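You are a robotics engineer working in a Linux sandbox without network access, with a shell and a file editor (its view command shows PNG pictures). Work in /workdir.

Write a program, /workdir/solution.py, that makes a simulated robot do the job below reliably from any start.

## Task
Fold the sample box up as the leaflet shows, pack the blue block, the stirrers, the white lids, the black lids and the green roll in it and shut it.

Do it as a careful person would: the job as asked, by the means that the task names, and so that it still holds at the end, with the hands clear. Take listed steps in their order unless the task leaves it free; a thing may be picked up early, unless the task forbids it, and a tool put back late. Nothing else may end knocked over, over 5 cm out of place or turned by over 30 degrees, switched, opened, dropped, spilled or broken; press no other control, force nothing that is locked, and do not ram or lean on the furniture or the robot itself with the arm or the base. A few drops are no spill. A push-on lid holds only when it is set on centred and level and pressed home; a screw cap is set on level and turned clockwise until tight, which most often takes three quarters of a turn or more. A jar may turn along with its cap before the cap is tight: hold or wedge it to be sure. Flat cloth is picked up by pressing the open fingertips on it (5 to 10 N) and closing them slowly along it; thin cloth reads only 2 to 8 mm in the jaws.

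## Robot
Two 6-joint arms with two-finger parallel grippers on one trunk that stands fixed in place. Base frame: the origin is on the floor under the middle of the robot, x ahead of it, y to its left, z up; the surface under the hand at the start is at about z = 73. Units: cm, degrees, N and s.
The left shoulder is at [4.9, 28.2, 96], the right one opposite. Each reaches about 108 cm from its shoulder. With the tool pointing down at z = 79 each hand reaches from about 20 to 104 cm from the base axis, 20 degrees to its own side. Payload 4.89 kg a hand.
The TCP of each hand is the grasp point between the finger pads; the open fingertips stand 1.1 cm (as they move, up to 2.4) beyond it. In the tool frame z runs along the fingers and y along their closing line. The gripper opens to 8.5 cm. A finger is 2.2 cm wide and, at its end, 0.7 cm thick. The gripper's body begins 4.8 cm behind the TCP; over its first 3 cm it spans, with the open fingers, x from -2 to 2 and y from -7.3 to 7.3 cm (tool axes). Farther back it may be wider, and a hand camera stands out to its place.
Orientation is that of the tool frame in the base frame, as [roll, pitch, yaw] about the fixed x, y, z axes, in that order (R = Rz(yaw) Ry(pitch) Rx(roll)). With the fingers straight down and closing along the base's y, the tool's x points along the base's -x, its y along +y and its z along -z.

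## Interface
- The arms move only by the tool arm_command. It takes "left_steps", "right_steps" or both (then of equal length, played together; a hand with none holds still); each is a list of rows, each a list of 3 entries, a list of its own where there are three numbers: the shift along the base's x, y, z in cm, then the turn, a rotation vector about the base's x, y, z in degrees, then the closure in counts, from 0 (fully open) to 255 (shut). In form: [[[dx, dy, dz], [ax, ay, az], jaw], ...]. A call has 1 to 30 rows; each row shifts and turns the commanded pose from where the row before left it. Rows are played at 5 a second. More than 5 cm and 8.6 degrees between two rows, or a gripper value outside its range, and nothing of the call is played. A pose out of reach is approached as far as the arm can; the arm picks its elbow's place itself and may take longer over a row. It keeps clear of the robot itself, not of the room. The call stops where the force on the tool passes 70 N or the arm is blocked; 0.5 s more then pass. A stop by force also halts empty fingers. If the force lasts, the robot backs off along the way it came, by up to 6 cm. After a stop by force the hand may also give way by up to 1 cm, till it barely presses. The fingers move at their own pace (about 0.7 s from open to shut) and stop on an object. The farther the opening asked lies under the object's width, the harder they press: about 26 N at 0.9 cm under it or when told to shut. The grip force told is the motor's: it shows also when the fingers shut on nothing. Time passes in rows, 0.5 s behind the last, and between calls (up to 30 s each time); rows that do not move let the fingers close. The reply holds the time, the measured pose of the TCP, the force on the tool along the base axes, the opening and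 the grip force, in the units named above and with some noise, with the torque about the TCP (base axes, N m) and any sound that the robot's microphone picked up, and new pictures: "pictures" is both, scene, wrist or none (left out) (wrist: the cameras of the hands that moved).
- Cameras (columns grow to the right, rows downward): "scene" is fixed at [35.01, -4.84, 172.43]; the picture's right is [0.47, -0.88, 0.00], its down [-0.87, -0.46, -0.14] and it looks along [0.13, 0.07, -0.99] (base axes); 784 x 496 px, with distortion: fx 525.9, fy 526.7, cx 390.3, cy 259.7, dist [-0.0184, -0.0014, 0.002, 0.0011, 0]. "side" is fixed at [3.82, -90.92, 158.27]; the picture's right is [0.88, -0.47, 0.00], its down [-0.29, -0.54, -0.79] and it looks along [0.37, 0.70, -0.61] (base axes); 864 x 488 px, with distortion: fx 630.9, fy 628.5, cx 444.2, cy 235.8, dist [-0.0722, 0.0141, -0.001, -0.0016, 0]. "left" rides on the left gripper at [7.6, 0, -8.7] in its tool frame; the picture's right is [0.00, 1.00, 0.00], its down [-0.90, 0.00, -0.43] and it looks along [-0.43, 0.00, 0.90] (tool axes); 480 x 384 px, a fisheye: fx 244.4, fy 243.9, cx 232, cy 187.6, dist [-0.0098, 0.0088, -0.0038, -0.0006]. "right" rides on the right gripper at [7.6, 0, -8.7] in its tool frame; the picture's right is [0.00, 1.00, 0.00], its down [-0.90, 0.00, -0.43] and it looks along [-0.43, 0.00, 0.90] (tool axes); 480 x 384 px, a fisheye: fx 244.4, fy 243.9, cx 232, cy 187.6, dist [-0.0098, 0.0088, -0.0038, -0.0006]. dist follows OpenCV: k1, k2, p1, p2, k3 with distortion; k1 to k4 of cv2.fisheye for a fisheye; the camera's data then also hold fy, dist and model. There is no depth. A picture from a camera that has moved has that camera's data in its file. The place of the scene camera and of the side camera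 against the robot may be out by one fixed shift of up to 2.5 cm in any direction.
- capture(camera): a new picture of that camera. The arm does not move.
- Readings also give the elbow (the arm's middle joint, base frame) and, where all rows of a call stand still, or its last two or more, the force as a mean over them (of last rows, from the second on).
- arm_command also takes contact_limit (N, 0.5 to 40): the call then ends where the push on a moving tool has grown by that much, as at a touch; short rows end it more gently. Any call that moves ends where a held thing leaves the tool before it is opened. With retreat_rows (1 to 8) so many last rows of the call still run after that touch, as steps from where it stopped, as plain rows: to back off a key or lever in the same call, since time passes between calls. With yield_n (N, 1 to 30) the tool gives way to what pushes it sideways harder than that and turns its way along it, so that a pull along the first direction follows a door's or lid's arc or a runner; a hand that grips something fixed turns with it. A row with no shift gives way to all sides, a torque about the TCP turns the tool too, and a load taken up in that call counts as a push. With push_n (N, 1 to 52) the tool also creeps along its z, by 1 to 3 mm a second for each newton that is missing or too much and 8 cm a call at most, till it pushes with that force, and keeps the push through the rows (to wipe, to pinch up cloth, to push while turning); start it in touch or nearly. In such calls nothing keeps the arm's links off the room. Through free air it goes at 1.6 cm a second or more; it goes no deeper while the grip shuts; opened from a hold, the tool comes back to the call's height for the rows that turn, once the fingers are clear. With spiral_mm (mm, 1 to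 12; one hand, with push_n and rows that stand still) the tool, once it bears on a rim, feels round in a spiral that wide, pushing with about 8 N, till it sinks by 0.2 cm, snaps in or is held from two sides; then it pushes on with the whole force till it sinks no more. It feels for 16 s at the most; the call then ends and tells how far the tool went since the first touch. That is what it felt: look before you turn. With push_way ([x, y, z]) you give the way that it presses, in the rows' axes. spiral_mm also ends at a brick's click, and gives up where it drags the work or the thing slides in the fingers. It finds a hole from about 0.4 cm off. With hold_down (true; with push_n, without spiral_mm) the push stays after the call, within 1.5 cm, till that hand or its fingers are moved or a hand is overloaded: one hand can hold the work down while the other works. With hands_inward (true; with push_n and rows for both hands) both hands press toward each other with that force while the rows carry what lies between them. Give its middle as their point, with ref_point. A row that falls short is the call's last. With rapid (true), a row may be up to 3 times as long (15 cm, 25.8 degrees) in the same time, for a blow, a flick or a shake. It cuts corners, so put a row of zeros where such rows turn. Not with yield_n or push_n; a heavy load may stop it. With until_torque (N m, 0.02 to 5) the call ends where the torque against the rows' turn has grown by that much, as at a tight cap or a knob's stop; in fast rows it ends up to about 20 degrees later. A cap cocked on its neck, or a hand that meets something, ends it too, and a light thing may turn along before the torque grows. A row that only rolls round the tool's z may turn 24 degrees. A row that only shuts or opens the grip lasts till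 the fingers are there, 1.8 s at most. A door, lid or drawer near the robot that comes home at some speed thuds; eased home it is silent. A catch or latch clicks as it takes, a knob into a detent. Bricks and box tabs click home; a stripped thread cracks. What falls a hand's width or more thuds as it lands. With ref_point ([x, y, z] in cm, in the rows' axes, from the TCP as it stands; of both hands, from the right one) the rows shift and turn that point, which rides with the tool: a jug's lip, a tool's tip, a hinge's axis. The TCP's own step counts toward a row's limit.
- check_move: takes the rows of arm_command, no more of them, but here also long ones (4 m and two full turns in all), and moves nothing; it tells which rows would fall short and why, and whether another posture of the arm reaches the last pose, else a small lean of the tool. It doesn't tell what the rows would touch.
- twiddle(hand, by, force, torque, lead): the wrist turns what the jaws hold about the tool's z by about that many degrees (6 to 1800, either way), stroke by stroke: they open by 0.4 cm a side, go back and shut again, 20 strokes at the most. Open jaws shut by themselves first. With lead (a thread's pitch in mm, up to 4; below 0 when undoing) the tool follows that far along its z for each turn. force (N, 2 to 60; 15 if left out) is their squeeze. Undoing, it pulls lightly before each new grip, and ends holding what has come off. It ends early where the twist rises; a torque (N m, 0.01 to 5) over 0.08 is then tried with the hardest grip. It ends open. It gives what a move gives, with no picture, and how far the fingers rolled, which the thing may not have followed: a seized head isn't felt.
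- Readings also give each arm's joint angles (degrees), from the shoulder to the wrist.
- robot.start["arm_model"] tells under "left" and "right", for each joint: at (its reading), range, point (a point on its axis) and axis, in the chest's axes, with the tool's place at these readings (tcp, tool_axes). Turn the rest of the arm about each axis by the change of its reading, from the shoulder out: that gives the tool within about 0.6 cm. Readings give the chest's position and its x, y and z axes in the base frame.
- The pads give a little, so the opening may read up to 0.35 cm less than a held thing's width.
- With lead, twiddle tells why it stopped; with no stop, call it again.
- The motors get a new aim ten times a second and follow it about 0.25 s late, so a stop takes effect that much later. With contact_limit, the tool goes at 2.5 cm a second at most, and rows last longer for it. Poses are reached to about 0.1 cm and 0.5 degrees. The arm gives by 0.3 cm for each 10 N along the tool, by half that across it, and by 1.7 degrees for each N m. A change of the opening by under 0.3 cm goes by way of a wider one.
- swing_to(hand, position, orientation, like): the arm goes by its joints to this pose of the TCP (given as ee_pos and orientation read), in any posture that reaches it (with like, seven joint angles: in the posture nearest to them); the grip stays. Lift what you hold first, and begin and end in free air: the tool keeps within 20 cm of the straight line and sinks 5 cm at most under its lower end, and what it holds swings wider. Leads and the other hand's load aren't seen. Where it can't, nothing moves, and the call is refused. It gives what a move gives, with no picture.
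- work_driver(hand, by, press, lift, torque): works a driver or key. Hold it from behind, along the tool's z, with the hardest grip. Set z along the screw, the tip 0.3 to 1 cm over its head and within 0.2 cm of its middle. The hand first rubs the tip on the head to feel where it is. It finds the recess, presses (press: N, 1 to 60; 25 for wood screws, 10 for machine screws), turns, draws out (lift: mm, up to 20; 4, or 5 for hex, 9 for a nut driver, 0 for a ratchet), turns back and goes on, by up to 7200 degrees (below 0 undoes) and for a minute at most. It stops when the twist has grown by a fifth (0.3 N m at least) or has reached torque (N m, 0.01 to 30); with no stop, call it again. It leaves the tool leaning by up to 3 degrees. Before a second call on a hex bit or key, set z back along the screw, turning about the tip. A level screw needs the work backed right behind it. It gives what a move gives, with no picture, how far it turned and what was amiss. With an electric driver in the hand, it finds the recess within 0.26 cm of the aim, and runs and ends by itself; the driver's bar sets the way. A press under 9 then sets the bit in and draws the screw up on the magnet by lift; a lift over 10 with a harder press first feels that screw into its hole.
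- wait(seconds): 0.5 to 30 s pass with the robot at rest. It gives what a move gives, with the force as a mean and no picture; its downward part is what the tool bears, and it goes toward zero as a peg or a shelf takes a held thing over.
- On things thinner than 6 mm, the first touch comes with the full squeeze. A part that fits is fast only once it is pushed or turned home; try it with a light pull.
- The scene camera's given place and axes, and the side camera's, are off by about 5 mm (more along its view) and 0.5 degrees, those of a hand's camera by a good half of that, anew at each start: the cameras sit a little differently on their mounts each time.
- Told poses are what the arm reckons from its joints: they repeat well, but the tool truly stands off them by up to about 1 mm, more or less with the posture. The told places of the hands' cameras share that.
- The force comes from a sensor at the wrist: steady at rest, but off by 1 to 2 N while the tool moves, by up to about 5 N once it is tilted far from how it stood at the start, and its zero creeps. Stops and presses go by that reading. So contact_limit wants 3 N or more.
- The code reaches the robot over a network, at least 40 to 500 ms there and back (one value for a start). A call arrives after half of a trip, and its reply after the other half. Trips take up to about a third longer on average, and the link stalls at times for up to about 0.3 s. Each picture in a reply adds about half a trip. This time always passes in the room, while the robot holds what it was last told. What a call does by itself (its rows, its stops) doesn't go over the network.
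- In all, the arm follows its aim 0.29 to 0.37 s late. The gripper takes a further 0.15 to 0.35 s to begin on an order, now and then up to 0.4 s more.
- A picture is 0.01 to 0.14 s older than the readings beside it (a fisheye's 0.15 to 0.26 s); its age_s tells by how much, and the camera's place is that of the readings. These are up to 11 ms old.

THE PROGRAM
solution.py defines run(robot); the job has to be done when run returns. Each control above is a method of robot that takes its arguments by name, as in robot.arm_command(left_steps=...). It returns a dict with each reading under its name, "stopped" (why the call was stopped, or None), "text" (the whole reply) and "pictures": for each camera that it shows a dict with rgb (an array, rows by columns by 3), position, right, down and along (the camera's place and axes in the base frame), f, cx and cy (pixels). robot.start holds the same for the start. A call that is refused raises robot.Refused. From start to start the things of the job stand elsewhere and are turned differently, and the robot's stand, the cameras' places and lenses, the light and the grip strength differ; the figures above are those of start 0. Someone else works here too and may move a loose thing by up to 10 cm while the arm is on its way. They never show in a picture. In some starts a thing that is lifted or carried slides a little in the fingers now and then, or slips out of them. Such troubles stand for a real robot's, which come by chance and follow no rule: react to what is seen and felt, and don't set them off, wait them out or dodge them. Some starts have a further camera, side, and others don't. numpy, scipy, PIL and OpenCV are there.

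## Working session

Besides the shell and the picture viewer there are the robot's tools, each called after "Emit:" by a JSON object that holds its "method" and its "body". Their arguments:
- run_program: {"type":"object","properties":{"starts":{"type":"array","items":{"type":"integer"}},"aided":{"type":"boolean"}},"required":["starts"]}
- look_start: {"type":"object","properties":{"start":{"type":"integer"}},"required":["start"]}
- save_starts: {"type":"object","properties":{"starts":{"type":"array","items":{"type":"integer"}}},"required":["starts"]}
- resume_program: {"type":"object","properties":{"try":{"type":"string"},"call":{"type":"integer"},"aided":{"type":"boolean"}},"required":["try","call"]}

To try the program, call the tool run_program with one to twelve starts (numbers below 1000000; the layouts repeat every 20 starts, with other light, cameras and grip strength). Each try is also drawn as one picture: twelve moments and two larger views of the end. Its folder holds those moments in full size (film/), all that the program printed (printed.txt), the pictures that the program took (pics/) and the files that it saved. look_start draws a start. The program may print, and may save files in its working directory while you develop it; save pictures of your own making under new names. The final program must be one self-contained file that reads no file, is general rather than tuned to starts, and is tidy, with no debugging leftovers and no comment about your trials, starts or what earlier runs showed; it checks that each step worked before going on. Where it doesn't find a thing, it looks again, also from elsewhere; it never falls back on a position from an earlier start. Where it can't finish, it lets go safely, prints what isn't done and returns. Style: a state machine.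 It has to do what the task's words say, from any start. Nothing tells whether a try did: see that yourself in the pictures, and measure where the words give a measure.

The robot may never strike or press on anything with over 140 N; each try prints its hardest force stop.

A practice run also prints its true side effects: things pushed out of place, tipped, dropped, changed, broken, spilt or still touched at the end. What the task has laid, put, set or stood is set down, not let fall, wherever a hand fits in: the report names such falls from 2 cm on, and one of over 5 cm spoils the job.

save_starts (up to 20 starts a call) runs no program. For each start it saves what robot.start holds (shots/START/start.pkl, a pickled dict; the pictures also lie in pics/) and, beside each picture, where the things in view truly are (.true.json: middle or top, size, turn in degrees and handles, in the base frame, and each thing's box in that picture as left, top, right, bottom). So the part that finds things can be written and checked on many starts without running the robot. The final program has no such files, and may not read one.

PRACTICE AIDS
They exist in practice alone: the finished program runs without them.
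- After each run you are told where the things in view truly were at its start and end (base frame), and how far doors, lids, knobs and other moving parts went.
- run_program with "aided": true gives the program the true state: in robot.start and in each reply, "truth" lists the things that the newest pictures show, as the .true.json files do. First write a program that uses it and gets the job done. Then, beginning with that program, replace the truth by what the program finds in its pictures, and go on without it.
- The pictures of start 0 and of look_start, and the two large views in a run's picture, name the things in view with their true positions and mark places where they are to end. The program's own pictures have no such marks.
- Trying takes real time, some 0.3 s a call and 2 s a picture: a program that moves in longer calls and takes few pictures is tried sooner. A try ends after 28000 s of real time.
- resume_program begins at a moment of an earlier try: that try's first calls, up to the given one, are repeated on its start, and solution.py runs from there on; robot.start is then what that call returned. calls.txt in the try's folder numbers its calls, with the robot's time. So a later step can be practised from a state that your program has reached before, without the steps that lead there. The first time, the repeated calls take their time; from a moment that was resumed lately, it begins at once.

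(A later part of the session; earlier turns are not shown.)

```bash
cd /workdir && cat dev/p7_fold.py
```

```text
def bite(rig, side, corner, out, length, newtons):
    """Sets the fingertips on the table beside an edge and pushes on it; returns the reach at which they push so hard."""
    rig.go(side, corner(length + 0.7, 2.5, 4.0))
    rig.go(side, corner(length + 0.7, 0.6, 1.0), corner(length + 0.7, -0.12, 0.5, 1), contact_limit=15)
    if rig.tip(side)[2] > 0.5:
        raise Failed("something lies beside the edge")
    reach, z = length - newtons / 30, GIVE * rig.felt(side)[2] - 0.14
    for _ in range(5):
        rig.go(side, corner(reach, z, 0.5, 1))
        missing = newtons - rig.felt(side) @ out
        reach -= missing / 30
        if missing < 4 or missing < 0.3 * newtons and reach < length - newtons / 20:
            return reach
    raise Failed("the fingers found no edge to lift")


def bend_flap(rig, side, name, hinge, heading, length, angle, axes, width):
    """Lifts a flat flap by friction on its edge, gets under it and bends it far enough over for its spring-back."""
    out = np.array([cos(heading), sin(heading), 0])

    def corner(reach, z, step=1.0, rest=0):
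        return Way(np.array([*hinge, z]) + reach * out, axes, width, step, -PAD_HALF * out, rest)

    if rig.scene.angles.get(name, 0) < 8:
        tight = bite(rig, side, corner, out, length, 16)
        lift = [corner((tight + a / 400) * cos(a), (tight + a / 400) * sin(a)) for a in range(8, 65, 8)]
    else:
        lift = [corner(length + 0.6, 6.0, 4.0)]
    radius = length - 1.2
    under = [corner(length + 0.6, 0.9 * length + 0.4, 2.0), corner(length + 0.6, 0.5, 2.0)]
    up = [corner(length * cos(a) + 0.1, max(0.5, length * sin(a) - 1.2)) for a in (25, 37, 49, 61, 75)]
    over = [corner(radius * cos(a) + MID * sin(a), radius * sin(a) + MID - MID * cos(a)) for a in np.linspace(90, angle, 7)]
    over[-1].rest = 5
    back = [corner(-0.7 * radius, 0.7 * radius + 0.3, 1.5), corner(0, radius + 0.3, 1.5), corner(length * 0.6, 8, 3.0)]
    rig.go(side, *lift, *under, *up, *over, *back)


def fold_side(rig, side):
    axes = facing(90 * side)
    rig.hold_floor(-side, 0.0, 2.5, Way([0, 16.2 * side, HIGH], axes, OPEN))
    bend_flap(rig, side, side_name(side) + " side", (0, side * SIDE_V), 90 * side, WALL, 168, axes, OPEN)


def fold_wing(rig, side):
    axes = facing(90 * side)
    rig.hold_lid(-side, Way([20.8, 15 * side, HIGH], axes, OPEN))
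    rig.go(side, Way([20.8, 15 * side, 9], axes, 0))
    bend_flap(rig, side, side_name(side) + " wing", (20.8, side * LID_V), 90 * side, WING, 176, axes, 0)


def fold_lid_flap(rig):
    side, axes = -rig.front_side, facing(rig.toward_robot)
    rig.hold_lid(-side, Way([29, 4.5 * side, HIGH + 2], axes, OPEN))
    rig.go(side, Way([32.3, 4.5 * side, 9], axes, 0))
    bend_flap(rig, side, "flap", (FLAP_U + 0.05, 4.5 * side), 0, FLAP + 0.05, 145, axes, 0)


def fold_ear(rig, side, end):
    """Sweeps an ear round with the inner finger, then pinches it to its side wall."""
    axes, width, z = facing(rig.toward_robot), 5.0, 2.5

    def inner(along, inward, z, step=1.4):
        point = [end * (EAR_U + along), side * (SIDE_V - inward), z]
        return Way(point, axes, width, step, [0, -side * (width + PAD_THICK) / 2, 0])

    rig.hold_floor(-side, -0.5 * end + 0.5, 2.2, inner(1.8, -4.2, HIGH, 4.0))
    sweep = [inner(3.9 * cos(a), 3.9 * sin(a), z) for a in range(-60, 121, 20)]
    gap = 2.2 if end < 0 else 1.25
    pinch = [end * (EAR_U - 3.0), side * (SIDE_V + CARD - gap / 2), z]
    rig.go(side, inner(1.8, -4.2, 6, 4.0), inner(1.8, -4.2, z, 2.0), *sweep, Way(pinch, axes, width, 1.0),
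           Way(pinch, axes, gap, rest=5))
    rig.go(side, Way(pinch, axes, width, rest=4), *sweep[:-4:-1], inner(0.7, 3.9, 8, 2.5))


def lift_wall(rig, end):
    """Lifts the front or the back wall by friction on its side edge, so that it stays off the table."""
    side = -end * rig.front_side
    holder_u, width, newtons, angle, dodge = (-1.0, 1.5, 26, 72, 0.0) if end < 0 else (2.4, 0.6, 23, 54, 0.6)
    out = np.array([0, side, 0.0])

    def edge(reach, z, step=1.0, rest=0, a=0):
        axes = facing(90 * side, dodge * max(a - 30, 0), 180)
        pad = -PAD_HALF * out + (width + PAD_THICK) / 2 * axes[:, 1] * np.sign(axes[0, 1])
        return Way([end * (END_U + 4.3 * cos(a)), side * reach, z + 4.3 * sin(a)], axes, width, step, pad, rest)

    rig.hold_floor(-side, holder_u, 1.8, Way([end * 12, 12 * side, HIGH], facing(90 * side), OPEN), newtons=50)
    rig.go(side, edge(SIDE_V + 0.7, 9, 4.0))
    tight = bite(rig, side, edge, out, SIDE_V, newtons)
    arc = [edge(tight, 0, 0.7, 3 * (a == angle), a) for a in range(9, angle + 1, 9)]
    rig.go(side, *arc, edge(SIDE_V + 1.0, 0, 1.0, a=angle), edge(SIDE_V + 6.0, 0.5, 3.0, a=angle))


def roll_front(rig):
    """Pushes the front wall up, rolls its inner wall over the ears and presses the tabs home."""
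    side, camera = rig.front_side, np.sign(rig.toward_robot - 90)

    def behind(inward, z, width=OPEN, turned=0, step=1.2, v=2.0):
        reach = PAD_HALF * sin(turned) + (width / 2 + PAD_THICK) * cos(turned)
        return Way([inward - END_U - reach, v * side, z], facing((90 + camera * turned) * side), width, step)

    def astride(inward, z, width, step=0.8, rest=0, v=1.5):
        return Way([inward - END_U, v * side, z], facing(90 * side), width, step, rest=rest)

    if rig.scene.angles.get("wall top"):
        push = [behind(-6.5, HIGH, step=4.0), behind(-6.5, 4.4, step=3.0)]
        push += [behind(5.3 * sin(a), 5.3 * cos(a) + MID) for a in range(-36, 37, 12)]
    else:
        push = [behind(-10.6, HIGH, 0, 80, 4.0), behind(-10.4, 1.4, 0, 80, 2.5)]
        push += [behind(-10.2 * cos(a) - 0.1, 10.2 * sin(a) - 2.2 + a / 100, 0, min(80, 140 - 1.8 * a), 1.5)
                 for a in range(22, 78, 11)]
        push += [behind(-2.0, 8.8, step=1.5)]
        push += [behind(0.1 + 4.3 * sin(a), 4.9 + 4.0 * cos(a) + a / 200) for a in range(0, 91, 15)]
    rig.hold_floor(-side, 3.5, 1.5, push[0], 40, facing(0, 18))
    rig.go(side, *push[1:], behind(4.3, 3.6, step=0.7), behind(4.3, 3.3, 6.3, step=0.8, v=4.0),
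           behind(4.3, 2.7, 4.0, step=0.8, v=6.2))

    # Sliding along the wall keeps the fingertip from sticking on its way down; only a low pinch has the leverage
    # to draw the tabs over the floor.
    rig.go(side, *[astride(width / 2 - 0.2, z, width, 0.5, v=v)
                   for width, z, v in ((3.5, 1.7, 4.4), (3.0, 1.05, 2.8), (2.6, 0.6, 1.5))])
    for z in (1.1, 1.5, 1.9, 2.3):
        rig.go(side, astride(0.3, z, 0, 0.3, rest=3))
        if rig.arms.opening(rig.hand(side)) < 1.2:
            break
    else:
        raise Failed("the inner wall doesn't come up to the front wall")
    rig.arms.heard = ""
    rig.go(side, astride(0.35, z - 0.5, 0, 0.3, rest=1), astride(0.35, z - 0.3, 3.7, rest=3), astride(0.35, 7, 3.7, 2.5),
           astride(0.7, 7, 0, rest=3))
    for z in (4.5, 4.3, 4.1):
        rig.go(side, astride(0.7, 5.6, 0), astride(0.7, z, 0, 0.3, rest=2))
        if "click" in rig.arms.heard:
            break


def pusher(side, v, u, z, step=1.8, rest=0):
    """The shut fingers behind the lid, by the edge that faces the box's front."""
    return Way([u, v * side, z], facing(90 * side, 15), 0, step, [-PAD_THICK, 0, 0], rest)


def raise_back(rig):
    """Pushes the back wall, with the lid on it, up against the ears and lets it come back."""
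    side, reach = -rig.front_side, FLAP_U + FLAP + 0.2 - END_U

    def behind(a):
        return pusher(side, 5, END_U + reach * cos(a) + MID, max(2.0, reach * sin(a) - 2.2))

    rig.hold_floor(-side, 0.0, 4.0, Way([24, 7 * side, HIGH + 2], facing(90 * side, 15), OPEN), axes=facing(-90 * side, 15))
    rig.go(side, pusher(side, 5, 31.3, HIGH, 4.0), pusher(side, 5, 31.3, 2.3, 3.0), *map(behind, range(12, 93, 8)),
           *map(behind, range(80, 31, -12)), pusher(side, 5, 29, 20, 3.0))


def prop_lid(rig):
    """Takes a wing as a handle and swings the lid up, so that it stays off the table."""
    side, start = -rig.front_side, rig.scene.angles["back wall"]

    def handle(a, width, clear=0.0, step=1.6, rest=0):
        axes = rot_y(-a) @ facing(rig.toward_robot, 12, 0)
        point = [END_U, side * (LID_V - 0.1), MID] + rot_y(-a) @ [12.6, 0, 1.2]
        return Way(point - clear * axes[:, 2], axes, width, step, rest=rest)

    rig.hold_side(-side, handle(start, OPEN, HIGH - 2, 4.0))
    rig.go(side, handle(start, 4.0, 4.5, 4.0))
    rig.go(side, handle(start, 4.0), contact_limit=10)
    rig.go(side, handle(start, 0, rest=5), *[handle(a, 0) for a in np.linspace(start, 58, 8)[1:]],
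           *[handle(a, 0) for a in (50, 42, 34, 28)], handle(28, 3.0, rest=4), handle(28, 3.0, 6, 2.5))
    rig.withdraw()


def shut_lid(rig):
    """One hand pins the front wall and guides the flap in behind it; the other swings the lid over."""
    side, angles = -rig.front_side, rig.scene.angles
    wall, bent = angles["back wall"], angles.get("lid", 0)
    guide = rot_x(15 * side) @ facing(180, 12)

    def post(z, step=4.0, u=-6.5):
        return Way([u, -6 * side, z], guide, 0, step, [PAD_HALF, 0, 0])

    def behind(a, clear=0.0, z=None, step=1.6):
        length = FLAP_U - LID_U + 0.2
        height = WALL * sin(a) + length * sin(a + bent) - 1.8 if z is None else z
        return pusher(side, 3, END_U + WALL * cos(a) + length * cos(a + bent) + MID + clear, max(1.2, height), step)

    def on_lid(a, step=1.6, rest=0):
        return pusher(side, 3, END_U - 12 * cos(a) + MID * sin(a), WALL + MID + 12 * sin(a) + MID * cos(a), step, rest)

    rig.move({-side: [post(HIGH), post(7.5)], side: [rig.rise(side, 22), behind(wall - 4, 4.0, 22, 4.0)]})
    rig.go(-side, post(5.5), contact_limit=15)
    rig.press(-side, 20)
    if abs(rig.tip(-side)[2] - 4.9) > 0.7:
        raise Failed("the guiding hand missed the front wall")
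    rig.go(side, behind(wall - 4, 4.0, step=3.0), *map(behind, np.linspace(wall, 90 - bent, 11)))
    rig.go(side, *map(on_lid, range(85, 39, -9)))
    rig.go(side, on_lid(32), on_lid(24), on_lid(16), on_lid(8), contact_limit=25)
    if rig.tip(side)[2] > 7.3:
        raise Failed("the lid met something")
    rig.go(-side, post(6.0, 1.0, -7.2), post(9, 2.0, -12))
    rig.go(side, on_lid(0, 0.5), on_lid(-2, 0.3, rest=4), contact_limit=25)
    rig.go(side, on_lid(6, 0.5))


def room_lacking(rig, end):
    """How far the box has to slide away from one of its ends before the fingers can work there."""
    scene, edge = rig.scene, FRONT_U if end < 0 else FLAP_U + FLAP
    if end * cos(scene.pose[2]) < 0:
        return 21.0 - scene.box.to_base([edge, 0, 0])[0]
    for gap in np.arange(0.8, 4.0, 0.2):
        line = scene.box.to_base([[edge + end * gap, v, 0] for v in np.linspace(-7, 7, 15)])
        if scene.bare(line, scene.views).mean() < 0.8:
            return 4.2 - gap
    return 0.0


def slide_box(rig, shift):
    """Slides the box along its own u, by one of its side walls."""
    side, scene = -rig.front_side, rig.scene
    pinch = rig.hold_side(side, Way([5, -12 * side, HIGH], facing(-90 * side), OPEN))
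    scene.pose = np.array([*scene.box.to_base([shift, 0, 0])[:2], scene.pose[2]])
    rig.go(side, pinch)
    rig.withdraw()
```

```bash
cd /workdir && cat dev/p8_pack.py
```

```text
GRIP_Z = 0.5  # the fingertips above the foot of a held item
CARRY_LOW = 2.6
CARRY_HIGH = 5.6
FREE_FLOOR = np.array([[-6.4, -9.0], [7.1, 9.0]])  # clear of where the flap and the wings come down
WITHIN_WALLS = np.array([[-6.8, -9.5], [7.2, 9.5]])
Grip = namedtuple("Grip", "heading lean gap")


def clearance(points, tcp, axes, width):
    """The least distance of the points from the gripper and its camera; below 0 within them."""
    camera = np.array([[2, -2.6, -12], [10, 2.6, -6.5]])
    return min(block_distance((points - tcp) @ axes, block).min() for block in gripper_blocks(width) + [camera])


def is_inside(scene, item):
    return item.pose is not None and block_distance(scene.local_outline(item).T, FREE_FLOOR).max() < 0.3


def is_at_slot(scene, item):
    shift = scene.box.to_local([*item.pose[:2], 0])[:2] - item.slot[:2]
    turned = 0 if item.round else scene.pose[2] + item.slot[2] - item.pose[2]
    return np.linalg.norm(shift) + abs(sin(turned)) * item.length / 4 < 1.0


def free_slot(scene, item):
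    """The pose near the item's slot at which it and the fingers keep clear of the walls and of what is packed."""
    def hand(spots):
        return [[x, sign * (item.width / 2 + y), 0] for x, y in spots for sign in (1, -1)]

    poses = pose_grid(item.slot, 1.2, 0.15, 18 if item.round else 6, 6)
    body = placed(item.outline()[0], poses)
    fingers = placed(hand(itertools.product((-PAD_HALF, 0, PAD_HALF), (0, 1.1))), poses)
    knuckles = placed(hand([(-1.35, 2.65), (1.35, 2.65)]), poses)
    gaps = [-block_distance(body[..., :2], FREE_FLOOR), -block_distance(knuckles[..., :2], WITHIN_WALLS)]
    points = scene.box.to_base(np.hstack([body, fingers]))
    gaps += [other.distance(Frame(*other.pose[:2], 0, other.pose[2]).to_local(points)) for other in scene.others(item)]
    room = np.minimum(np.hstack(gaps).min(1), 0.5)
    return poses[np.argmax(room - 0.3 * np.linalg.norm((poses - item.slot) * [1, 1, 0.03], axis=1))]


class Carrier:
    """Takes one item up across its width and sets it down elsewhere. A hand's pose is its x, y and camera heading."""

    def __init__(self, rig, item):
        self.rig, self.scene, self.arms, self.item = rig, rig.scene, rig.arms, item
        self.side = 1 if self.scene.box.to_local([*item.pose[:2], 0])[1] > 0 else -1
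        self.hand = rig.hand(self.side)
        self.lean = 0.0
        self.squeeze = item.width - 1.0

    def frame(self, pose):
        return Frame(*pose[:2], self.scene.level, pose[2])

    def way(self, foot, width, step=4.0, rest=0, back=0.0):
        """The waypoint, in the hand's own level frame, at which the item's foot is at this height."""
        return Way([-back, 0, foot + GRIP_Z], facing(0, self.lean), width, step, rest=rest)

    def go(self, pose, *ways, **options):
        self.rig.play(self.frame(pose), {self.hand: list(ways)}, **options)

    def foot(self):
        return self.arms.tip(self.hand)[2] - self.scene.level - GRIP_Z

    def holds(self):
        return abs(self.arms.opening(self.hand) - self.item.width + 0.05) < 0.6

    def check_hold(self):
        if not self.holds():
            raise Failed(f"the hand has no hold on the {self.item.name}")

    def strain(self, pose, way):
        """How awkward a pose is for the arm."""
        frame = self.frame(pose)
        tcp, axes = frame.to_base(way.tcp), frame.axes @ way.axes
        return abs(self.arms.roll(self.hand, tcp, axes)) / 300 + 10 * abs(self.arms.eased(self.hand, tcp, axes) - axes).max()

    def choose_grip(self):
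        """Of the grips that the arm can reach, the one with most room round the fingers: its pose and opening."""
        item, scene = self.item, self.scene
        obstacles, level = scene.obstacles(item), scene.level_at(item.pose)
        headings = range(0, 360, 15) if item.round else (item.pose[2], item.pose[2] + 180)
        costs = {}
        for grip in itertools.starmap(Grip, itertools.product(headings, (0, 9, -9), (2.4, 1.5, 0.9))):
            pose, width, self.lean = (*item.pose[:2], grip.heading), item.width + grip.gap, grip.lean
            frame, way = self.frame(pose), self.way(level, width)
            room = clearance(obstacles, frame.to_base(way.tcp), frame.axes @ way.axes, width)
            landing = frame.to_base([[x, sign * (width / 2 + 0.6), 1.0] for x in (-1, 0, 1) for sign in (1, -1)])
            costs[grip] = (self.strain(pose, way) + abs(grip.lean) / 15 - 0.3 * grip.gap - 4 * min(room, 0.5)
                           - 0.5 * scene.bare(landing, scene.views).mean())
        for grip in sorted(costs, key=costs.get)[:12]:
            pose, self.lean = np.array([*item.pose[:2], grip.heading]), grip.lean
            if self.arms.reaches(self.frame(pose), self.hand, [self.way(HIGH, OPEN), self.way(level, OPEN)]):
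                return pose, item.width + grip.gap
        raise Failed(f"the hand can't reach the {item.name}")

    def approach(self):
        """Brings the camera over the item and looks at it until it stays where it was seen."""
        rig, item = self.rig, self.item
        rig.park(-self.side)
        for _ in range(3):
            pose = self.choose_grip()[0]
            self.go(pose, rig.above(self.hand, self.frame(pose)), self.way(HIGH, OPEN, 4.8, back=4.5),
                    self.way(8.5, OPEN, rest=2, back=4.5))
            self.scene.take([self.hand])
            if not self.scene.follow_item(item):
                item.pose = None
                raise Failed(f"no sight of the {item.name}")
            if np.linalg.norm(item.pose[:2] - pose[:2]) < 2.0:
                return
        raise Failed(f"something keeps moving the {item.name}")

    def take_up(self):
        level = self.scene.level_at(self.item.pose)
        pose, width = self.choose_grip()
        self.go(pose, self.way(8.5, width, rest=1), self.way(5.0 if level else 2.5, width, 2.5))
        self.go(pose, self.way(level, width), contact_limit=8)
        if self.foot() > level + 0.4:
            raise Failed(f"the fingers met something beside the {self.item.name}")
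        self.go(pose, self.way(level, self.squeeze, rest=4))
        self.check_hold()
        return pose

    def set_down(self, pose):
        """Lowers the item until it bears on what is under it, and lets go."""
        level, width = self.scene.level_at(pose), self.item.width + 0.7
        self.go(pose, self.way(level - 0.15, self.squeeze), carrying=True, contact_limit=10)
        self.check_hold()
        foot = max(self.foot(), level)
        if foot > level + 1.0:
            raise Failed(f"something lies under the {self.item.name}")
        self.go(pose, self.way(foot, width, rest=4), self.way(2.5, width, 1.2), self.way(8, width, 3.0))
        self.item.pose = np.array(pose)

    def carry(self, path):
        """Takes the held item along a path of (pose, height) and sets it down, or else back where it came from."""
        passed = []
        try:
            for pose, height in path:
                self.go(pose, self.way(height, self.squeeze, 2.5), carrying=True)
                self.check_hold()
                passed.append((pose, height))
            self.set_down(path[-1][0])
        except Failed:
            if self.holds():
                self.rig.go(self.side, self.rig.rise(self.side, CARRY_HIGH + GRIP_Z), carrying=True)
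                for pose, height in reversed(passed):
                    self.go(pose, self.way(height, self.squeeze, 2.5), carrying=True)
                self.set_down(path[0][0])
            raise

    def put_into_slot(self):
        """Carries the item low to the box's side, lifts it over the wall and sets it in."""
        item, box = self.item, self.scene.box
        item.slot = free_slot(self.scene, item)
        origin, place = self.take_up(), box.to_base([*item.slot[:2], 0])[:2]
        target = min([(*place, box.yaw + item.slot[2] + half_turn) for half_turn in (0, 180)],
                     key=lambda pose: self.strain(pose, self.way(0, OPEN)))
        u, v, _ = box.to_local([*origin[:2], 0])
        gate = box.to_base([np.clip(u, -5, 5), 17.5 * self.side, 0])[:2]
        if abs(v) > 14:
            path = [(origin, CARRY_LOW), ((*gate, origin[2]), CARRY_LOW), ((*gate, target[2]), CARRY_LOW),
                    ((*gate, target[2]), CARRY_HIGH)]
        else:
            path = [(origin, CARRY_HIGH)]
        self.carry(path + [(target, CARRY_HIGH)])

    def put_aside(self, place):
        origin = self.take_up()
        self.carry([(origin, CARRY_LOW), ((*place, origin[2]), CARRY_LOW)])


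def in_zones(u, v, zones):
    """Whether an outline, along the last axis, reaches into one of the zones (least u, greatest u, half width)."""
    return np.any([(low < u) & (u < high) & (abs(v) < half) for low, high, half in zones], (0, -1))


def move_aside(rig, item, zones):
    """Sets an item on the nearest bare place of the table that lies outside the zones."""
    scene, carrier = rig.scene, Carrier(rig, item)
    carrier.approach()
    poses = pose_grid(item.pose, 18, 1.0, 0, 1)
    u, v, _ = np.moveaxis(scene.box.to_local(placed(item.outline(1.2)[0], poses)), -1, 0)
    points = placed(np.vstack([item.outline(margin)[0] for margin in (-1.0, 0.5, 2.2)]), poses)
    own = (abs(carrier.frame(item.pose).to_local(points)[..., :2]) < np.array([item.length, item.width]) / 2 + 1.5).all(-1)
    free = (own | scene.bare(points, scene.wide_views + scene.views)).mean(-1) > 0.97
    free &= ~in_zones(u, v, zones) & (poses[:, 0] > 28) & (v.mean(-1) * carrier.side > 0)
    if not free.any():
        raise Failed(f"there is no free place for the {item.name}")
    carrier.put_aside(min(poses[free, :2], key=lambda place: np.linalg.norm(place - item.pose[:2])))
```

```bash
cd /workdir && cat dev/p9_job.py dev/dbg.py dev/e12.py
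```

```text
ATTEMPTS = 4
SURVEY_PLACES = ((50, 19), (40, 12), (58, 24))
LOCKED = {"left side": 90, "right side": 90, "left front ear": 90, "right front ear": 90, "wall top": 90, "inner wall": 90}

# A fold is done when its crease rests at `least` or more. `likely` are the angles to which the card springs back,
# `along` those that follow from it and `missed` those that are likely when it went wrong.
# The hands need `zone` (least u, greatest u, half width) free of items, and room beyond the box's `end`;
# they look at the fold from `view`.
Fold = namedtuple("Fold", "name action arguments crease least likely along missed zone end view",
                  defaults=({}, {}, (0, 0, 0), 0, TRAY_VIEW))
Pack = namedtuple("Pack", "name item view", defaults=(TRAY_VIEW,))


def packing_step(item):
    return Pack(f"pack the {item.name}", item)


def leaflet_plan(items):
    plan = []
    for side, name in ((-1, "right"), (1, "left")):
        plan.append(Fold(f"fold the {name} side up", fold_side, (side,), f"{name} side", 72, {f"{name} side": 82},
                         {f"{name} front ear": -32, f"{name} back ear": -32}, zone=(-5.6, 5.6, 17.9)))
    for side, name in ((1, "left"), (-1, "right")):
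        plan.append(Fold(f"fold the {name} front ear in", fold_ear, (side, -1), f"{name} front ear", 60,
                         {f"{name} front ear": 85}))
    plan.append(Fold("lift the front wall", lift_wall, (-1,), "front wall", 14, {"front wall": 25},
                     zone=(-15.0, 0.0, 13.3), end=-1))
    plan.append(Fold("roll the front wall over", roll_front, (), "front wall", 80, {"front wall": 90}, LOCKED,
                     {"front wall": 45, "wall top": 40, "inner wall": 30}, zone=(-21.3, 0.0, 9.9)))
    for side, name in ((-1, "right"), (1, "left")):
        plan.append(Fold(f"fold the {name} back ear in", fold_ear, (side, 1), f"{name} back ear", 60,
                         {f"{name} back ear": 91}))
    plan.append(Fold("lift the back wall", lift_wall, (1,), "back wall", 6, {"back wall": 12},
                     zone=(8.0, 31.0, 14.6), end=1, view=LID_VIEW))
    plan.append(Fold("raise the back wall", raise_back, (), "back wall", 24, {"back wall": 33},
                     missed={"back wall": 16, "lid": 20}, zone=(8.0, 35.0, 9.5), view=LID_VIEW))
    for side, name in ((-1, "right"), (1, "left")):
        plan.append(Fold(f"fold the {name} wing up", fold_wing, (side,), f"{name} wing", 70, {f"{name} wing": 92},
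                         zone=(19.0, 22.6, 16.6), view=LID_VIEW))
    plan.append(Fold("fold the lid's flap up", fold_lid_flap, (), "flap", 56, {"flap": 76},
                     zone=(8.0, 35.0, 9.5), view=LID_VIEW))
    plan += [packing_step(item) for item in items]
    plan.append(Fold("lift the lid", prop_lid, (), "back wall", 7, {"back wall": 10}, view=LID_VIEW))
    plan.append(Fold("shut the lid", shut_lid, (), "lid", 84, {"lid": 90}, {"back wall": 90, "flap": 90},
                     {"back wall": 36, "lid": 30}))
    return plan


class State(Enum):
    SURVEY = auto()
    CHOOSE = auto()
    FIND_ITEM = auto()
    CLEAR_WAY = auto()
    MAKE_ROOM = auto()
    FOLD = auto()
    CHECK_FOLD = auto()
    PACK = auto()
    CHECK_PACK = auto()
    RECOVER = auto()
    FINISH = auto()
    END = auto()


class Job:
    """The state machine: each state is the method of its name and returns the next state."""

    def __init__(self, robot):
        self.refused = robot.Refused
        self.rig = Rig(robot)
        self.scene = self.rig.scene
        self.todo = leaflet_plan(self.scene.items)
        self.packed = []
        self.tries = Counter()
        self.unchecked = None
        self.set_in = False

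    @property
    def step(self):
        return self.todo[0]

    def run(self):
        state = State.SURVEY
        while state is not State.END:
            try:
                state = getattr(self, state.name.lower())()
            except (Failed, self.refused) as trouble:
                print(f"{state.name}: {trouble}")
                state = State.END if state is State.FINISH else State.RECOVER
        for step in self.todo:
            print(f"Not done: {step.name}")
        if not self.todo:
            print("The box is folded, packed and shut.")

    def may_try(self, what, times=ATTEMPTS):
        """Counts one more try of something in the present step."""
        self.tries[self.step.name, what] += 1
        return self.tries[self.step.name, what] <= times

    def shapes(self):
        """The creases' angles as they may be now."""
        angles = self.scene.angles
        if self.unchecked is not State.CHECK_FOLD:
            return [angles]
        shapes = [{**angles, **self.step.likely, **self.step.along}, angles]
        return shapes + [{**angles, **self.step.missed}] if self.step.missed else shapes

    def zones(self):
        return [step.zone for step in self.todo if isinstance(step, Fold)]

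    def in_the_way(self):
        return [item for item in self.scene.items
                if item.pose is not None and in_zones(*self.scene.local_outline(item, 0.2), self.zones())]

    def survey(self):
        """Finds the box from high above; the first time it also shows how the cameras sit on their mounts."""
        scene, first = self.scene, self.scene.pose is None
        for place in SURVEY_PLACES:
            self.rig.overlook(*place)
            if scene.find_box(self.shapes()):
                break
        else:
            raise Failed("the box is out of sight")
        if first:
            self.rig.look(v=13, heading=self.rig.toward_robot)
            scene.pose = fit_box(scene.wide_views + scene.views, {}, scene.pose, LOOSE, calibrate=True).pose
            scene.views = scene.wide_views
        for item in scene.items:
            if item not in self.packed and not scene.follow_item(item):
                item.pose = None
                scene.follow_item(item)
        return self.unchecked or State.CHOOSE

    def choose(self):
        if not self.todo:
            return State.FINISH
        if isinstance(self.step, Pack):
            state = State.FIND_ITEM if self.step.item.pose is None else State.PACK
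            return state if self.may_try(state) else State.FINISH
        if self.in_the_way() and self.may_try(State.CLEAR_WAY):
            return State.CLEAR_WAY
        if self.step.end and room_lacking(self.rig, self.step.end) > 0.4 and self.may_try(State.MAKE_ROOM, 2):
            return State.MAKE_ROOM
        return State.FOLD if self.may_try(State.FOLD) else State.FINISH

    def find_item(self):
        """Looks for the item in the box, then from several places high above."""
        self.rig.look_inside(self.rig.front_side)
        if not self.scene.spot_inside(self.step.item):
            for place in SURVEY_PLACES:
                self.rig.overlook(*place)
                if self.scene.follow_item(self.step.item):
                    break
        return State.CHOOSE

    def look_round(self):
        self.rig.look(self.step.view)
        self.scene.follow_box(self.shapes())
        for item in self.scene.items:
            if item not in self.packed:
                self.scene.follow_item(item)

    def clear_way(self):
        move_aside(self.rig, self.in_the_way()[0], self.zones())
        self.look_round()
        return State.CHOOSE

    def make_room(self):
        slide_box(self.rig, -self.step.end * room_lacking(self.rig, self.step.end))
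        self.look_round()
        return State.CHOOSE

    def fold(self):
        self.unchecked = State.CHECK_FOLD
        self.step.action(self.rig, *self.step.arguments)
        return State.CHECK_FOLD

    def check_fold(self):
        scene, step = self.scene, self.step
        self.look_round()
        done, *others = self.shapes()
        self.unchecked = None
        scene.read_creases(done, step.likely)
        if scene.angles[step.crease] >= step.least:
            self.todo.pop(0)
        else:
            scene.read_creases(scene.best_fit(others).angles, step.missed or step.likely)
            print(f"CHECK_FOLD: the {step.crease} rests at {scene.angles[step.crease]:.0f} degrees")
        return State.CHOOSE

    def pack(self):
        self.unchecked, self.set_in = State.CHECK_PACK, False
        carrier = Carrier(self.rig, self.step.item)
        carrier.approach()
        carrier.put_into_slot()
        self.set_in = True
        return State.CHECK_PACK

    def check_pack(self):
        """The newest item has to be set in at its slot, or after some tries anywhere inside; the others have to be inside."""
        scene, item = self.scene, self.step.item
        self.look_round()
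        self.rig.look_inside(self.rig.front_side)
        self.unchecked = None
        inside = [one for one in (*self.packed, item) if scene.spot_inside(one) and is_inside(scene, one)]
        tried = self.tries[self.step.name, State.PACK]
        if item in inside and (tried >= ATTEMPTS - 1 or self.set_in and is_at_slot(scene, item)):
            self.packed.append(self.todo.pop(0).item)
        else:
            print(f"CHECK_PACK: no {item.name} at the right place in the box")
        self.todo[:0] = [packing_step(one) for one in self.packed if one not in inside]
        self.packed = [one for one in self.packed if one in inside]
        return State.CHOOSE

    def recover(self):
        if not self.may_try(State.RECOVER, 2 * ATTEMPTS):
            return State.FINISH
        self.rig.withdraw()
        return State.SURVEY

    def finish(self):
        if self.todo:
            self.rig.withdraw()
        self.rig.overlook(look=False)
        return State.END


def run(robot):
    Job(robot).run()


import pickle, time, traceback, base64
np.set_printoptions(suppress=True, precision=2)
def LOG(*a):
    with open('log.txt', 'a') as f: print(*a, file=f)
SHORT={'right side':'RS','left side':'LS','right front ear':'RFE','left front ear':'LFE','right back ear':'RBE','left back ear':'LBE','front wall':'FW','wall top':'WT','inner wall':'IW','back wall':'BW','lid':'LID','lid flap':'FLAP','right lid wing':'RW','left lid wing':'LW'}
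MINE={**SHORT,'flap':'FLAP','right wing':'RW','left wing':'LW'}
DBG = {'n': 0, 'job': None, 'truth': {}, 'takes': 0, 'tag': ''}
def note_truth(r):
    for t in r.get('truth', []): DBG['truth'][t['name']] = t
def truth_line(r):
    o = []; d = {}
    for t in r.get('truth', []):
        if t['name'] == 'sample box': o.insert(0, f"box{t['centre']} yaw{wrap(t['yaw']+90):.1f} tilt{t['tilt']}")
        elif 'now' in t and t['name'][11:] in SHORT: d[SHORT[t['name'][11:]]] = t['now']
    return ' '.join(o + [f'{k}={d[k]:.0f}' for k in SHORT.values() if k in d and abs(d[k]) > 1.5])
class Spy:
    def __init__(s, robot, start=None):
        s.r = robot; s.start = start or robot.start; s.Refused = robot.Refused; note_truth(robot.start)
    def __getattr__(s, name):
        def call(**kw):
            r = getattr(s.r, name)(**kw); DBG['n'] += 1; sc = DBG['job'].scene; note_truth(r)
            F = sc.box if sc.pose is not None else Frame(0, 0, 73, 0)
            o = f"  [{DBG['n']}]"
            if name == 'capture': o += f" SEE {kw['camera']} " + truth_line(r)
            elif name == 'check_move': o += ' check ' + ('SHORT' if 'fall short' in r['text'] else 'ok')
            else:
                o += f" t={r['t']}" + (' cl' if 'contact_limit' in kw else '') + (' press' if 'push_n' in kw else '')
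                for h in HANDS:
                    R = Rotation.from_euler('xyz', r[h+'_orientation'], degrees=True).as_matrix(); w = r[h+'_grip_width']
                    p = F.to_local(np.array(r[h+'_ee_pos']) + R[:, 2]*tip_reach(min(w, OPEN))); f = np.array(r[h+'_ft_force']) @ F.axes
                    if h+'_steps' in kw or name != 'arm_command': o += f" | {h[0].upper()} {p[0]:.2f},{p[1]:.2f},{p[2]:.2f} F{f[0]:.0f},{f[1]:.0f},{f[2]:.0f} w{w:.2f}" + (f" g{r[h+'_grip_force']:.0f}" if r[h+'_grip_force'] > 2 else '')
                    elif abs(f[2]) > 4: o += f" | {h[0]} {f[2]:.0f}N"
                o += ' ' + ' '.join(l[:160] for l in r['text'].split('\n') if not l.startswith(('t:', 'left_', 'right_', 'chest', 'left joints', 'right joints')))
            if DBG.get('verbose') and name == 'arm_command': o += ' :: ' + truth_line(r)
            LOG(o)
            return r
        return call
_take = Scene.take
def take(self, hands=HANDS):
    _take(self, hands)
    DBG['takes'] += 1
    pickle.dump(dict(n=DBG['n'], tag=DBG['tag'], pictures={v.name: v.picture for v in self.views},
                     grippers=[(*self.arms.pose(h), self.arms.opening(h)) for h in HANDS], truth=dict(DBG['truth']),
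                     pose=self.pose, level=self.level, angles=self.angles, mounts=self.mounts, tones=self.table_tones,
                     items={i.name: i.pose for i in self.items}), open(f"take_{DBG['n']:03d}.pkl", 'wb'))
Scene.take = take
_fit_box = fit_box
def fit_box(views, angles, pose, spread, calibrate=False):
    F = _fit_box(views, angles, pose, spread, calibrate); p, q = F.pose, F.share
    t = DBG['truth'].get('sample box'); e = ''
    if t: e = f"err {np.array([*(p[:2]-t['centre'][:2]), wrap(p[2]-t['yaw']-90)])}"
    LOG(f"    fit {'L' if spread is LOOSE else 'T'} {p} share {q:.2f} {e} " + ' '.join(f'{MINE[k]}={v:.0f}' for k, v in F.angles.items() if v not in (0, 90) and 'ear' not in k))
    return F
_crease_range = crease_range
def crease_range(views, angles, pose, name):
    r = _crease_range(views, angles, pose, name); LOG(f"    crease {MINE[name]} {r[0]}..{r[1]}"); return r
_spot = Scene.spot
def spot(self, item, around, shift):
    r = _spot(self, item, around, shift); t = DBG['truth'].get(item.name); e = ''
    if r and t: e = f"err {item.pose[:2]-t['centre'][:2]}" + ('' if item.round else f" {wrap(2*(item.pose[2]-t['yaw']))/2:.0f}")
    if r and self.level_at(item.pose): e += f' at {self.box.to_local([*item.pose[:2], 0])[:2]} {wrap(2 * (item.pose[2] - self.pose[2])) / 2:.0f}'
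    if (r and shift > 4) or len(self.views) == 1: LOG(f"    spot {item.name} r{shift} {'seen' if r else 'NOT SEEN'} {item.pose} {e}")
    return r
Scene.spot = spot
def snapshot(job):
    sc, rig = job.scene, job.rig
    return dict(mounts=sc.mounts, tones=sc.table_tones, pose=sc.pose, level=sc.level, angles=sc.angles,
                items=[i.pose for i in sc.items], slots=[i.slot for i in sc.items], todo=[s.name for s in job.todo], packed=[i.name for i in job.packed],
                holder=rig.holder, felt=rig.felt_table, aim=rig.arms.aim, width=rig.arms.width, n=DBG['n'],
                reading={k: v for k, v in rig.arms.reading.items() if k not in ('pictures', 'truth')}, start=DBG['start'])
class DevJob(Job):
    STOP = None
def _wrap_state(state):
    name = state.name.lower()
    def method(self):
        DBG['tag'] = state.name + ' ' + (self.step.name if self.todo else '')
        if state is State.CHOOSE:
            pickle.dump(snapshot(self), open(f"state_{DBG['n']:03d}.pkl", 'wb'))
            if self.todo and self.step.name == self.STOP: return State.END
        else: LOG(f"== {DBG['tag']} (after call {DBG['n']}, cpu {time.process_time():.0f})")
        if state is State.SURVEY and DBG.get('resume'):
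            DBG['resume'] = False; self.scene.take(); self.scene.wide_views = self.scene.views; return State.CHOOSE
        try: return getattr(Job, name)(self)
        except (Failed, self.refused) as e:
            LOG(f"!! {type(e).__name__} {e}"); raise
    setattr(DevJob, name, method)
for _s in State:
    if _s is not State.END: _wrap_state(_s)
def dev_run(robot, blob=None, stop=None):
    S = min(pickle.loads(base64.b64decode(blob)), key=lambda S: np.abs(np.subtract(S['reading']['left_ee_pos'], robot.start['left_ee_pos'])).sum() + abs(S['reading']['t'] - robot.start['t']) / 10) if blob else None
    DBG['start'] = S['start'] if S else {k: v for k, v in robot.start.items() if k not in ('pictures', 'truth')}
    job = DBG['job'] = DevJob(Spy(robot, DBG['start'])); job.STOP = stop
    if S:
        sc, rig = job.scene, job.rig
        sc.mounts, sc.table_tones, sc.pose, sc.level, sc.angles = S['mounts'], S['tones'], S['pose'], S['level'], S['angles']
        for i, p in zip(sc.items, S['items']): i.pose = p
        job.todo = job.todo[[s.name for s in job.todo].index(S['todo'][0]):]; job.packed = [i for i in sc.items if i.name in S['packed']]
        rig.holder, rig.felt_table, rig.arms.aim, rig.arms.width, rig.arms.reading = S['holder'], S['felt'], S['aim'], S['width'], S['reading']
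        DBG['n'] = S['n']; DBG['resume'] = True
    try: job.run()
    except SystemExit: pass
    except Exception:
        LOG(traceback.format_exc()); print(traceback.format_exc())
    LOG(f"== END t={job.rig.arms.reading['t']} calls {DBG['n']} cpu {time.process_time():.0f}")

def SEE(rig, *cams):
    for c in cams:
        try: rig.arms.robot.capture(camera=c)
        except rig.arms.robot.Refused: pass

_go = Rig.go
def go(self, side, *ways, **options):
    try: _go(self, side, *ways, **options)
    finally:
        if DBG['tag'].startswith('FOLD shut'): SEE(self, 'scene', 'side', self.hand(self.front_side))
Rig.go = go
```

```bash
cd /workdir && ls runs | tail -12 && ./S 037_start15 275 345 'fit \|spot ' | head -120
```

```text
031_start1
032_start7
033_start7
034_start7
035_start7
036_start7
037_start15
037_start16
037_start18
037_start19
037_start2
037_start7
  [275] t=557.4 | L 22.70,8.99,15.59 F-0,1,-0 | R -2.45,-9.71,6.49 F-0,-1,1 w3.47 
  [276] t=559.5 cl | R -2.48,-9.69,2.96 F-1,-1,1 w3.47 
  [277] t=561.9 | R -2.46,-9.68,2.96 F-0,-1,-0 w0.28 g37 
  [278] SEE left box[47.5, 4.2, 73.1] yaw25.0 RS=89 RFE=90 RBE=82 FW=89 WT=84 IW=96 BW=4 FLAP=74 LW=91
  [279] t=564.2 | L 21.01,9.15,6.24 F1,0,-0 w4.00 
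  [280] t=566.7 cl | L 20.19,9.15,1.81 F1,0,0 w4.00 
  [281] t=573.8 | L 18.19,9.14,7.16 F-0,-1,-0 w2.99 
  [282] t=575.6 | L 16.54,9.20,12.84 F-1,-1,-0 w2.99 
  [283] t=577.7 | L 16.52,9.30,16.03 F-0,-1,-0 w6.00 
  [284] t=580.4 | R -2.60,-9.72,15.97 F-1,-0,-0 w2.99 
== CHECK_FOLD lift the lid (after call 284, cpu 17)
  [285] t=584.2 | L 20.05,7.59,16.00 F-1,-0,-0 | R 19.96,-7.57,16.02 F-1,-1,0 
  [286] SEE left box[47.5, 4.1, 73.1] yaw25.0 RS=90 LS=89 RBE=88 LBE=90 BW=8 LID=12 FLAP=74 RW=92 LW=89
  [287] SEE right box[47.5, 4.1, 73.1] yaw25.0 RS=90 LS=89 RBE=88 LBE=90 BW=8 LID=12 FLAP=74 RW=92 LW=89
    crease BW 10..22
== FOLD shut the lid (after call 287, cpu 18)
  [288] t=589.5 | L 31.45,3.16,21.99 F0,-0,-1 w0.00 g34 | R -7.53,-6.04,7.56 F-1,-0,-0 w0.00 g32 
  [289] t=591.1 cl | R -7.54,-6.02,5.55 F-0,-0,-0 w0.00 g33 
  [290] SEE scene box[47.5, 4.1, 73.1] yaw25.0 RBE=88 FW=89 WT=84 IW=96 FLAP=74
  [291] SEE side box[47.5, 4.1, 73.1] yaw25.0 RS=90 LS=89 RBE=88 LBE=90 FW=89 WT=84 IW=96 BW=8 FLAP=74
  [292] SEE right box[47.5, 4.1, 73.1] yaw25.0 RS=90 LS=89 RBE=88 LBE=90 FW=89 WT=84 IW=96 BW=8 FLAP=74
  [293] t=593.0 press | R -7.43,-6.02,4.98 F-2,0,20 w0.00 g33 
  [294] t=599.8 | L 8.60,3.14,17.41 F1,-1,-1 w0.00 g34 | r 19N 
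  [295] SEE scene box[47.5, 4.1, 73.2] yaw25.0 RS=90 RBE=88 FW=90 WT=84 IW=95 LID=52 FLAP=75 RW=92 LW=89
  [296] SEE side box[47.5, 4.1, 73.2] yaw25.0 RS=90 RBE=88 FW=90 WT=84 IW=95 LID=52 FLAP=75 RW=92 LW=89
  [297] SEE right box[47.5, 4.1, 73.2] yaw25.0 RS=90 RBE=88 FW=90 WT=84 IW=95 LID=52 FLAP=75 RW=92 LW=89
  [298] t=603.4 | L 0.95,3.52,15.65 F6,4,7 w0.87 | r 6N stopped in row 11 (left hand): the force on the tool passed its limit at 71 N
  [299] SEE scene box[46.0, 4.0, 73.1] yaw33.0 RS=89 RBE=130 FW=90 WT=84 IW=95 LID=63 FLAP=75 RW=89 LW=88
  [300] SEE side box[46.0, 4.0, 73.1] yaw33.0 RS=89 RBE=128 FW=90 WT=84 IW=95 LID=63 FLAP=75 RW=89 LW=88
  [301] SEE right box[46.0, 4.0, 73.1] yaw33.0 RS=89 RBE=128 FW=90 WT=84 IW=95 LID=63 FLAP=75 RW=89 LW=88
!! Failed stopped in row 11 (left hand): the force on the tool passed its limit at 71 N
== RECOVER shut the lid (after call 301, cpu 18)
  [302] t=607.2 | L 0.88,3.48,15.81 F2,0,-0 w2.99
  [303] t=610.9 | R -7.81,-6.32,15.97 F-1,0,-1 w2.99
== SURVEY shut the lid (after call 303, cpu 18)
  [304] t=614.1 | L 8.45,12.39,33.81 F-0,-0,-1 | R -7.59,-21.92,33.94 F-1,-0,-0
  [305] SEE left box[44.9, 3.3, 73.1] yaw41.0 RS=89 LS=89 LBE=90 BW=25 LID=28 FLAP=75 RW=89 LW=87
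  [306] SEE right box[44.9, 3.3, 73.1] yaw41.0 RS=89 LS=89 LBE=90 BW=25 LID=28 FLAP=75 RW=89 LW=87
== CHECK_FOLD shut the lid (after call 306, cpu 19)
  [307] t=617.6 | L 4.99,7.51,16.03 F-0,-0,-1 | R 5.02,-7.48,16.01 F-1,-0,0
  [308] SEE left box[44.9, 3.3, 73.1] yaw41.0 RS=89 LS=89 RBE=90 LBE=90 BW=25 LID=28 FLAP=75 RW=89 LW=87
  [309] SEE right box[44.9, 3.3, 73.1] yaw41.0 RS=89 LS=89 RBE=90 LBE=90 BW=25 LID=28 FLAP=75 RW=89 LW=87
    crease LID 0..0
    crease BW 24..34
    crease LID 24..32
== FOLD shut the lid (after call 309, cpu 20)
  [310] t=623.7 | L 26.50,2.97,22.00 F-0,-1,-1 w0.00 g31 | R -7.53,-6.03,7.56 F-1,-0,0 w0.00 g35
  [311] t=625.2 cl | R -7.57,-6.01,5.51 F-0,0,-0 w0.00 g35
  [312] SEE scene box[44.9, 3.3, 73.1] yaw41.0 RS=89 LS=89 RBE=90 FW=89 WT=84 IW=95 BW=25 LID=28 FLAP=75
  [313] SEE side box[44.9, 3.3, 73.1] yaw41.0 RS=89 LS=89 RBE=90 FW=89 WT=84 IW=95 BW=25 LID=28 FLAP=75
  [314] SEE right box[44.9, 3.3, 73.1] yaw41.0 RS=89 LS=89 RBE=90 FW=89 WT=84 IW=95 BW=25 LID=28 FLAP=75
  [315] t=627.2 press | R -7.46,-6.02,5.06 F-2,1,20 w0.00 g34
  [316] t=631.5 | L 10.61,3.06,16.93 F0,-0,-0 w0.00 g30 | r 19N
  [317] SEE scene box[44.9, 3.3, 73.1] yaw41.0 RS=89 RBE=90 FW=90 WT=84 IW=95 LID=45 FLAP=75 RW=89 LW=87
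  [318] SEE side box[44.9, 3.3, 73.1] yaw41.0 RS=89 RBE=90 FW=90 WT=84 IW=95 LID=46 FLAP=75 RW=89 LW=87
  [319] SEE right box[44.9, 3.3, 73.1] yaw41.0 RS=89 RBE=90 FW=90 WT=84 IW=95 LID=46 FLAP=75 RW=89 LW=87
  [320] t=635.1 | L 0.17,3.34,14.76 F23,18,48 w0.00 g31 | r 20N
  [321] SEE scene box[43.6, 2.9, 73.1] yaw48.0 RS=89 RBE=106 FW=90 WT=84 IW=95 LID=60 FLAP=75 RW=88 LW=86
  [322] SEE side box[43.6, 2.9, 73.1] yaw48.0 RS=89 RBE=108 FW=91 WT=84 IW=95 LID=60 FLAP=75 RW=87 LW=85
  [323] SEE right box[43.6, 2.9, 73.1] yaw48.0 RS=89 RBE=110 FW=91 WT=84 IW=95 LID=60 FLAP=75 RW=87 LW=85
  [324] t=637.1 cl | L -0.57,3.06,14.31 F2,-1,2 w0.00 | r 4N stopped in row 3 (left hand): the force on the tool passed its limit at 77 N
  [325] SEE scene box[43.3, 2.8, 73.2] yaw50.0 RS=89 RBE=120 FW=90 WT=84 IW=95 LID=58 FLAP=75 RW=85 LW=84
  [326] SEE side box[43.3, 2.8, 73.1] yaw50.0 RS=89 RBE=111 FW=90 WT=84 IW=95 LID=58 FLAP=75 RW=85 LW=84
  [327] SEE right box[43.3, 2.8, 73.1] yaw50.0 RS=89 RBE=111 FW=90 WT=84 IW=95 LID=58 FLAP=75 RW=85 LW=84
!! Failed the lid met something
== RECOVER shut the lid (after call 327, cpu 21)
  [328] t=639.8 | L -0.51,3.05,16.04 F0,-1,-0 w2.99 | r 5N
  [329] t=642.4 | R -7.77,-6.33,16.04 F-1,-0,-1 w2.99
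== SURVEY shut the lid (after call 329, cpu 21)
  [330] t=645.1 | L 13.85,8.43,33.93 F-0,-0,-1 | R -11.34,-20.02,34.11 F-1,-0,-1
  [331] SEE left box[42.6, 1.9, 73.1] yaw57.0 RBE=90 LBE=90 WT=84 BW=32 LID=30 FLAP=75 RW=85 LW=84
  [332] SEE right box[42.6, 1.9, 73.1] yaw57.0 RBE=90 LBE=90 WT=84 BW=32 LID=30 FLAP=75 RW=85 LW=84
== CHECK_FOLD shut the lid (after call 332, cpu 21)
  [333] t=649.0 | L 5.02,7.48,15.97 F-0,-0,-0 | R 4.95,-7.47,16.01 F-2,-0,0
  [334] SEE left box[42.6, 1.9, 73.1] yaw57.0 RS=89 LS=89 RBE=90 LBE=90 BW=32 LID=30 FLAP=75 RW=85 LW=84
  [335] SEE right box[42.6, 1.9, 73.1] yaw57.0 RS=89 LS=89 RBE=90 LBE=90 BW=32 LID=30 FLAP=75 RW=85 LW=84
    crease LID 0..0
    crease BW 28..36
    crease LID 26..30
== FOLD shut the lid (after call 335, cpu 23)
  [336] t=655.0 | L 24.98,3.02,21.87 F-1,-1,-0 w0.00 g34 | R -7.62,-5.96,7.56 F-0,0,-0 w0.00 g33
  [337] t=656.6 cl | R -7.61,-5.94,5.56 F-0,-0,-0 w0.00 g34
  [338] SEE scene box[42.6, 1.9, 73.1] yaw57.0 RS=89 LS=89 RBE=90 FW=89 WT=84 IW=95 LID=30 FLAP=75 LW=84
  [339] SEE side box[42.6, 1.9, 73.1] yaw57.0 RS=89 LS=89 RBE=90 FW=89 WT=84 IW=95 LID=30 FLAP=75 LW=84
  [340] SEE right box[42.6, 1.9, 73.1] yaw57.0 RS=89 LS=89 RBE=90 FW=89 WT=84 IW=95 LID=30 FLAP=75 LW=84
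  [341] t=658.6 press | R -7.52,-5.97,4.94 F-2,4,22 w0.00 g34
  [342] t=662.9 | L 10.72,2.96,16.82 F0,-1,-0 w0.00 g34 | r 18N
  [343] SEE scene box[42.6, 1.9, 73.1] yaw57.0 RS=89 RBE=90 FW=90 WT=84 IW=95 LID=42 FLAP=75 RW=85 LW=84
  [344] SEE side box[42.6, 1.9, 73.1] yaw57.0 RS=89 RBE=90 FW=90 WT=84 IW=95 LID=42 FLAP=75 RW=85 LW=84
  [345] SEE right box[42.6, 1.9, 73.1] yaw57.0 RS=89 RBE=90 FW=90 WT=84 IW=95 LID=42 FLAP=75 RW=85 LW=84
```

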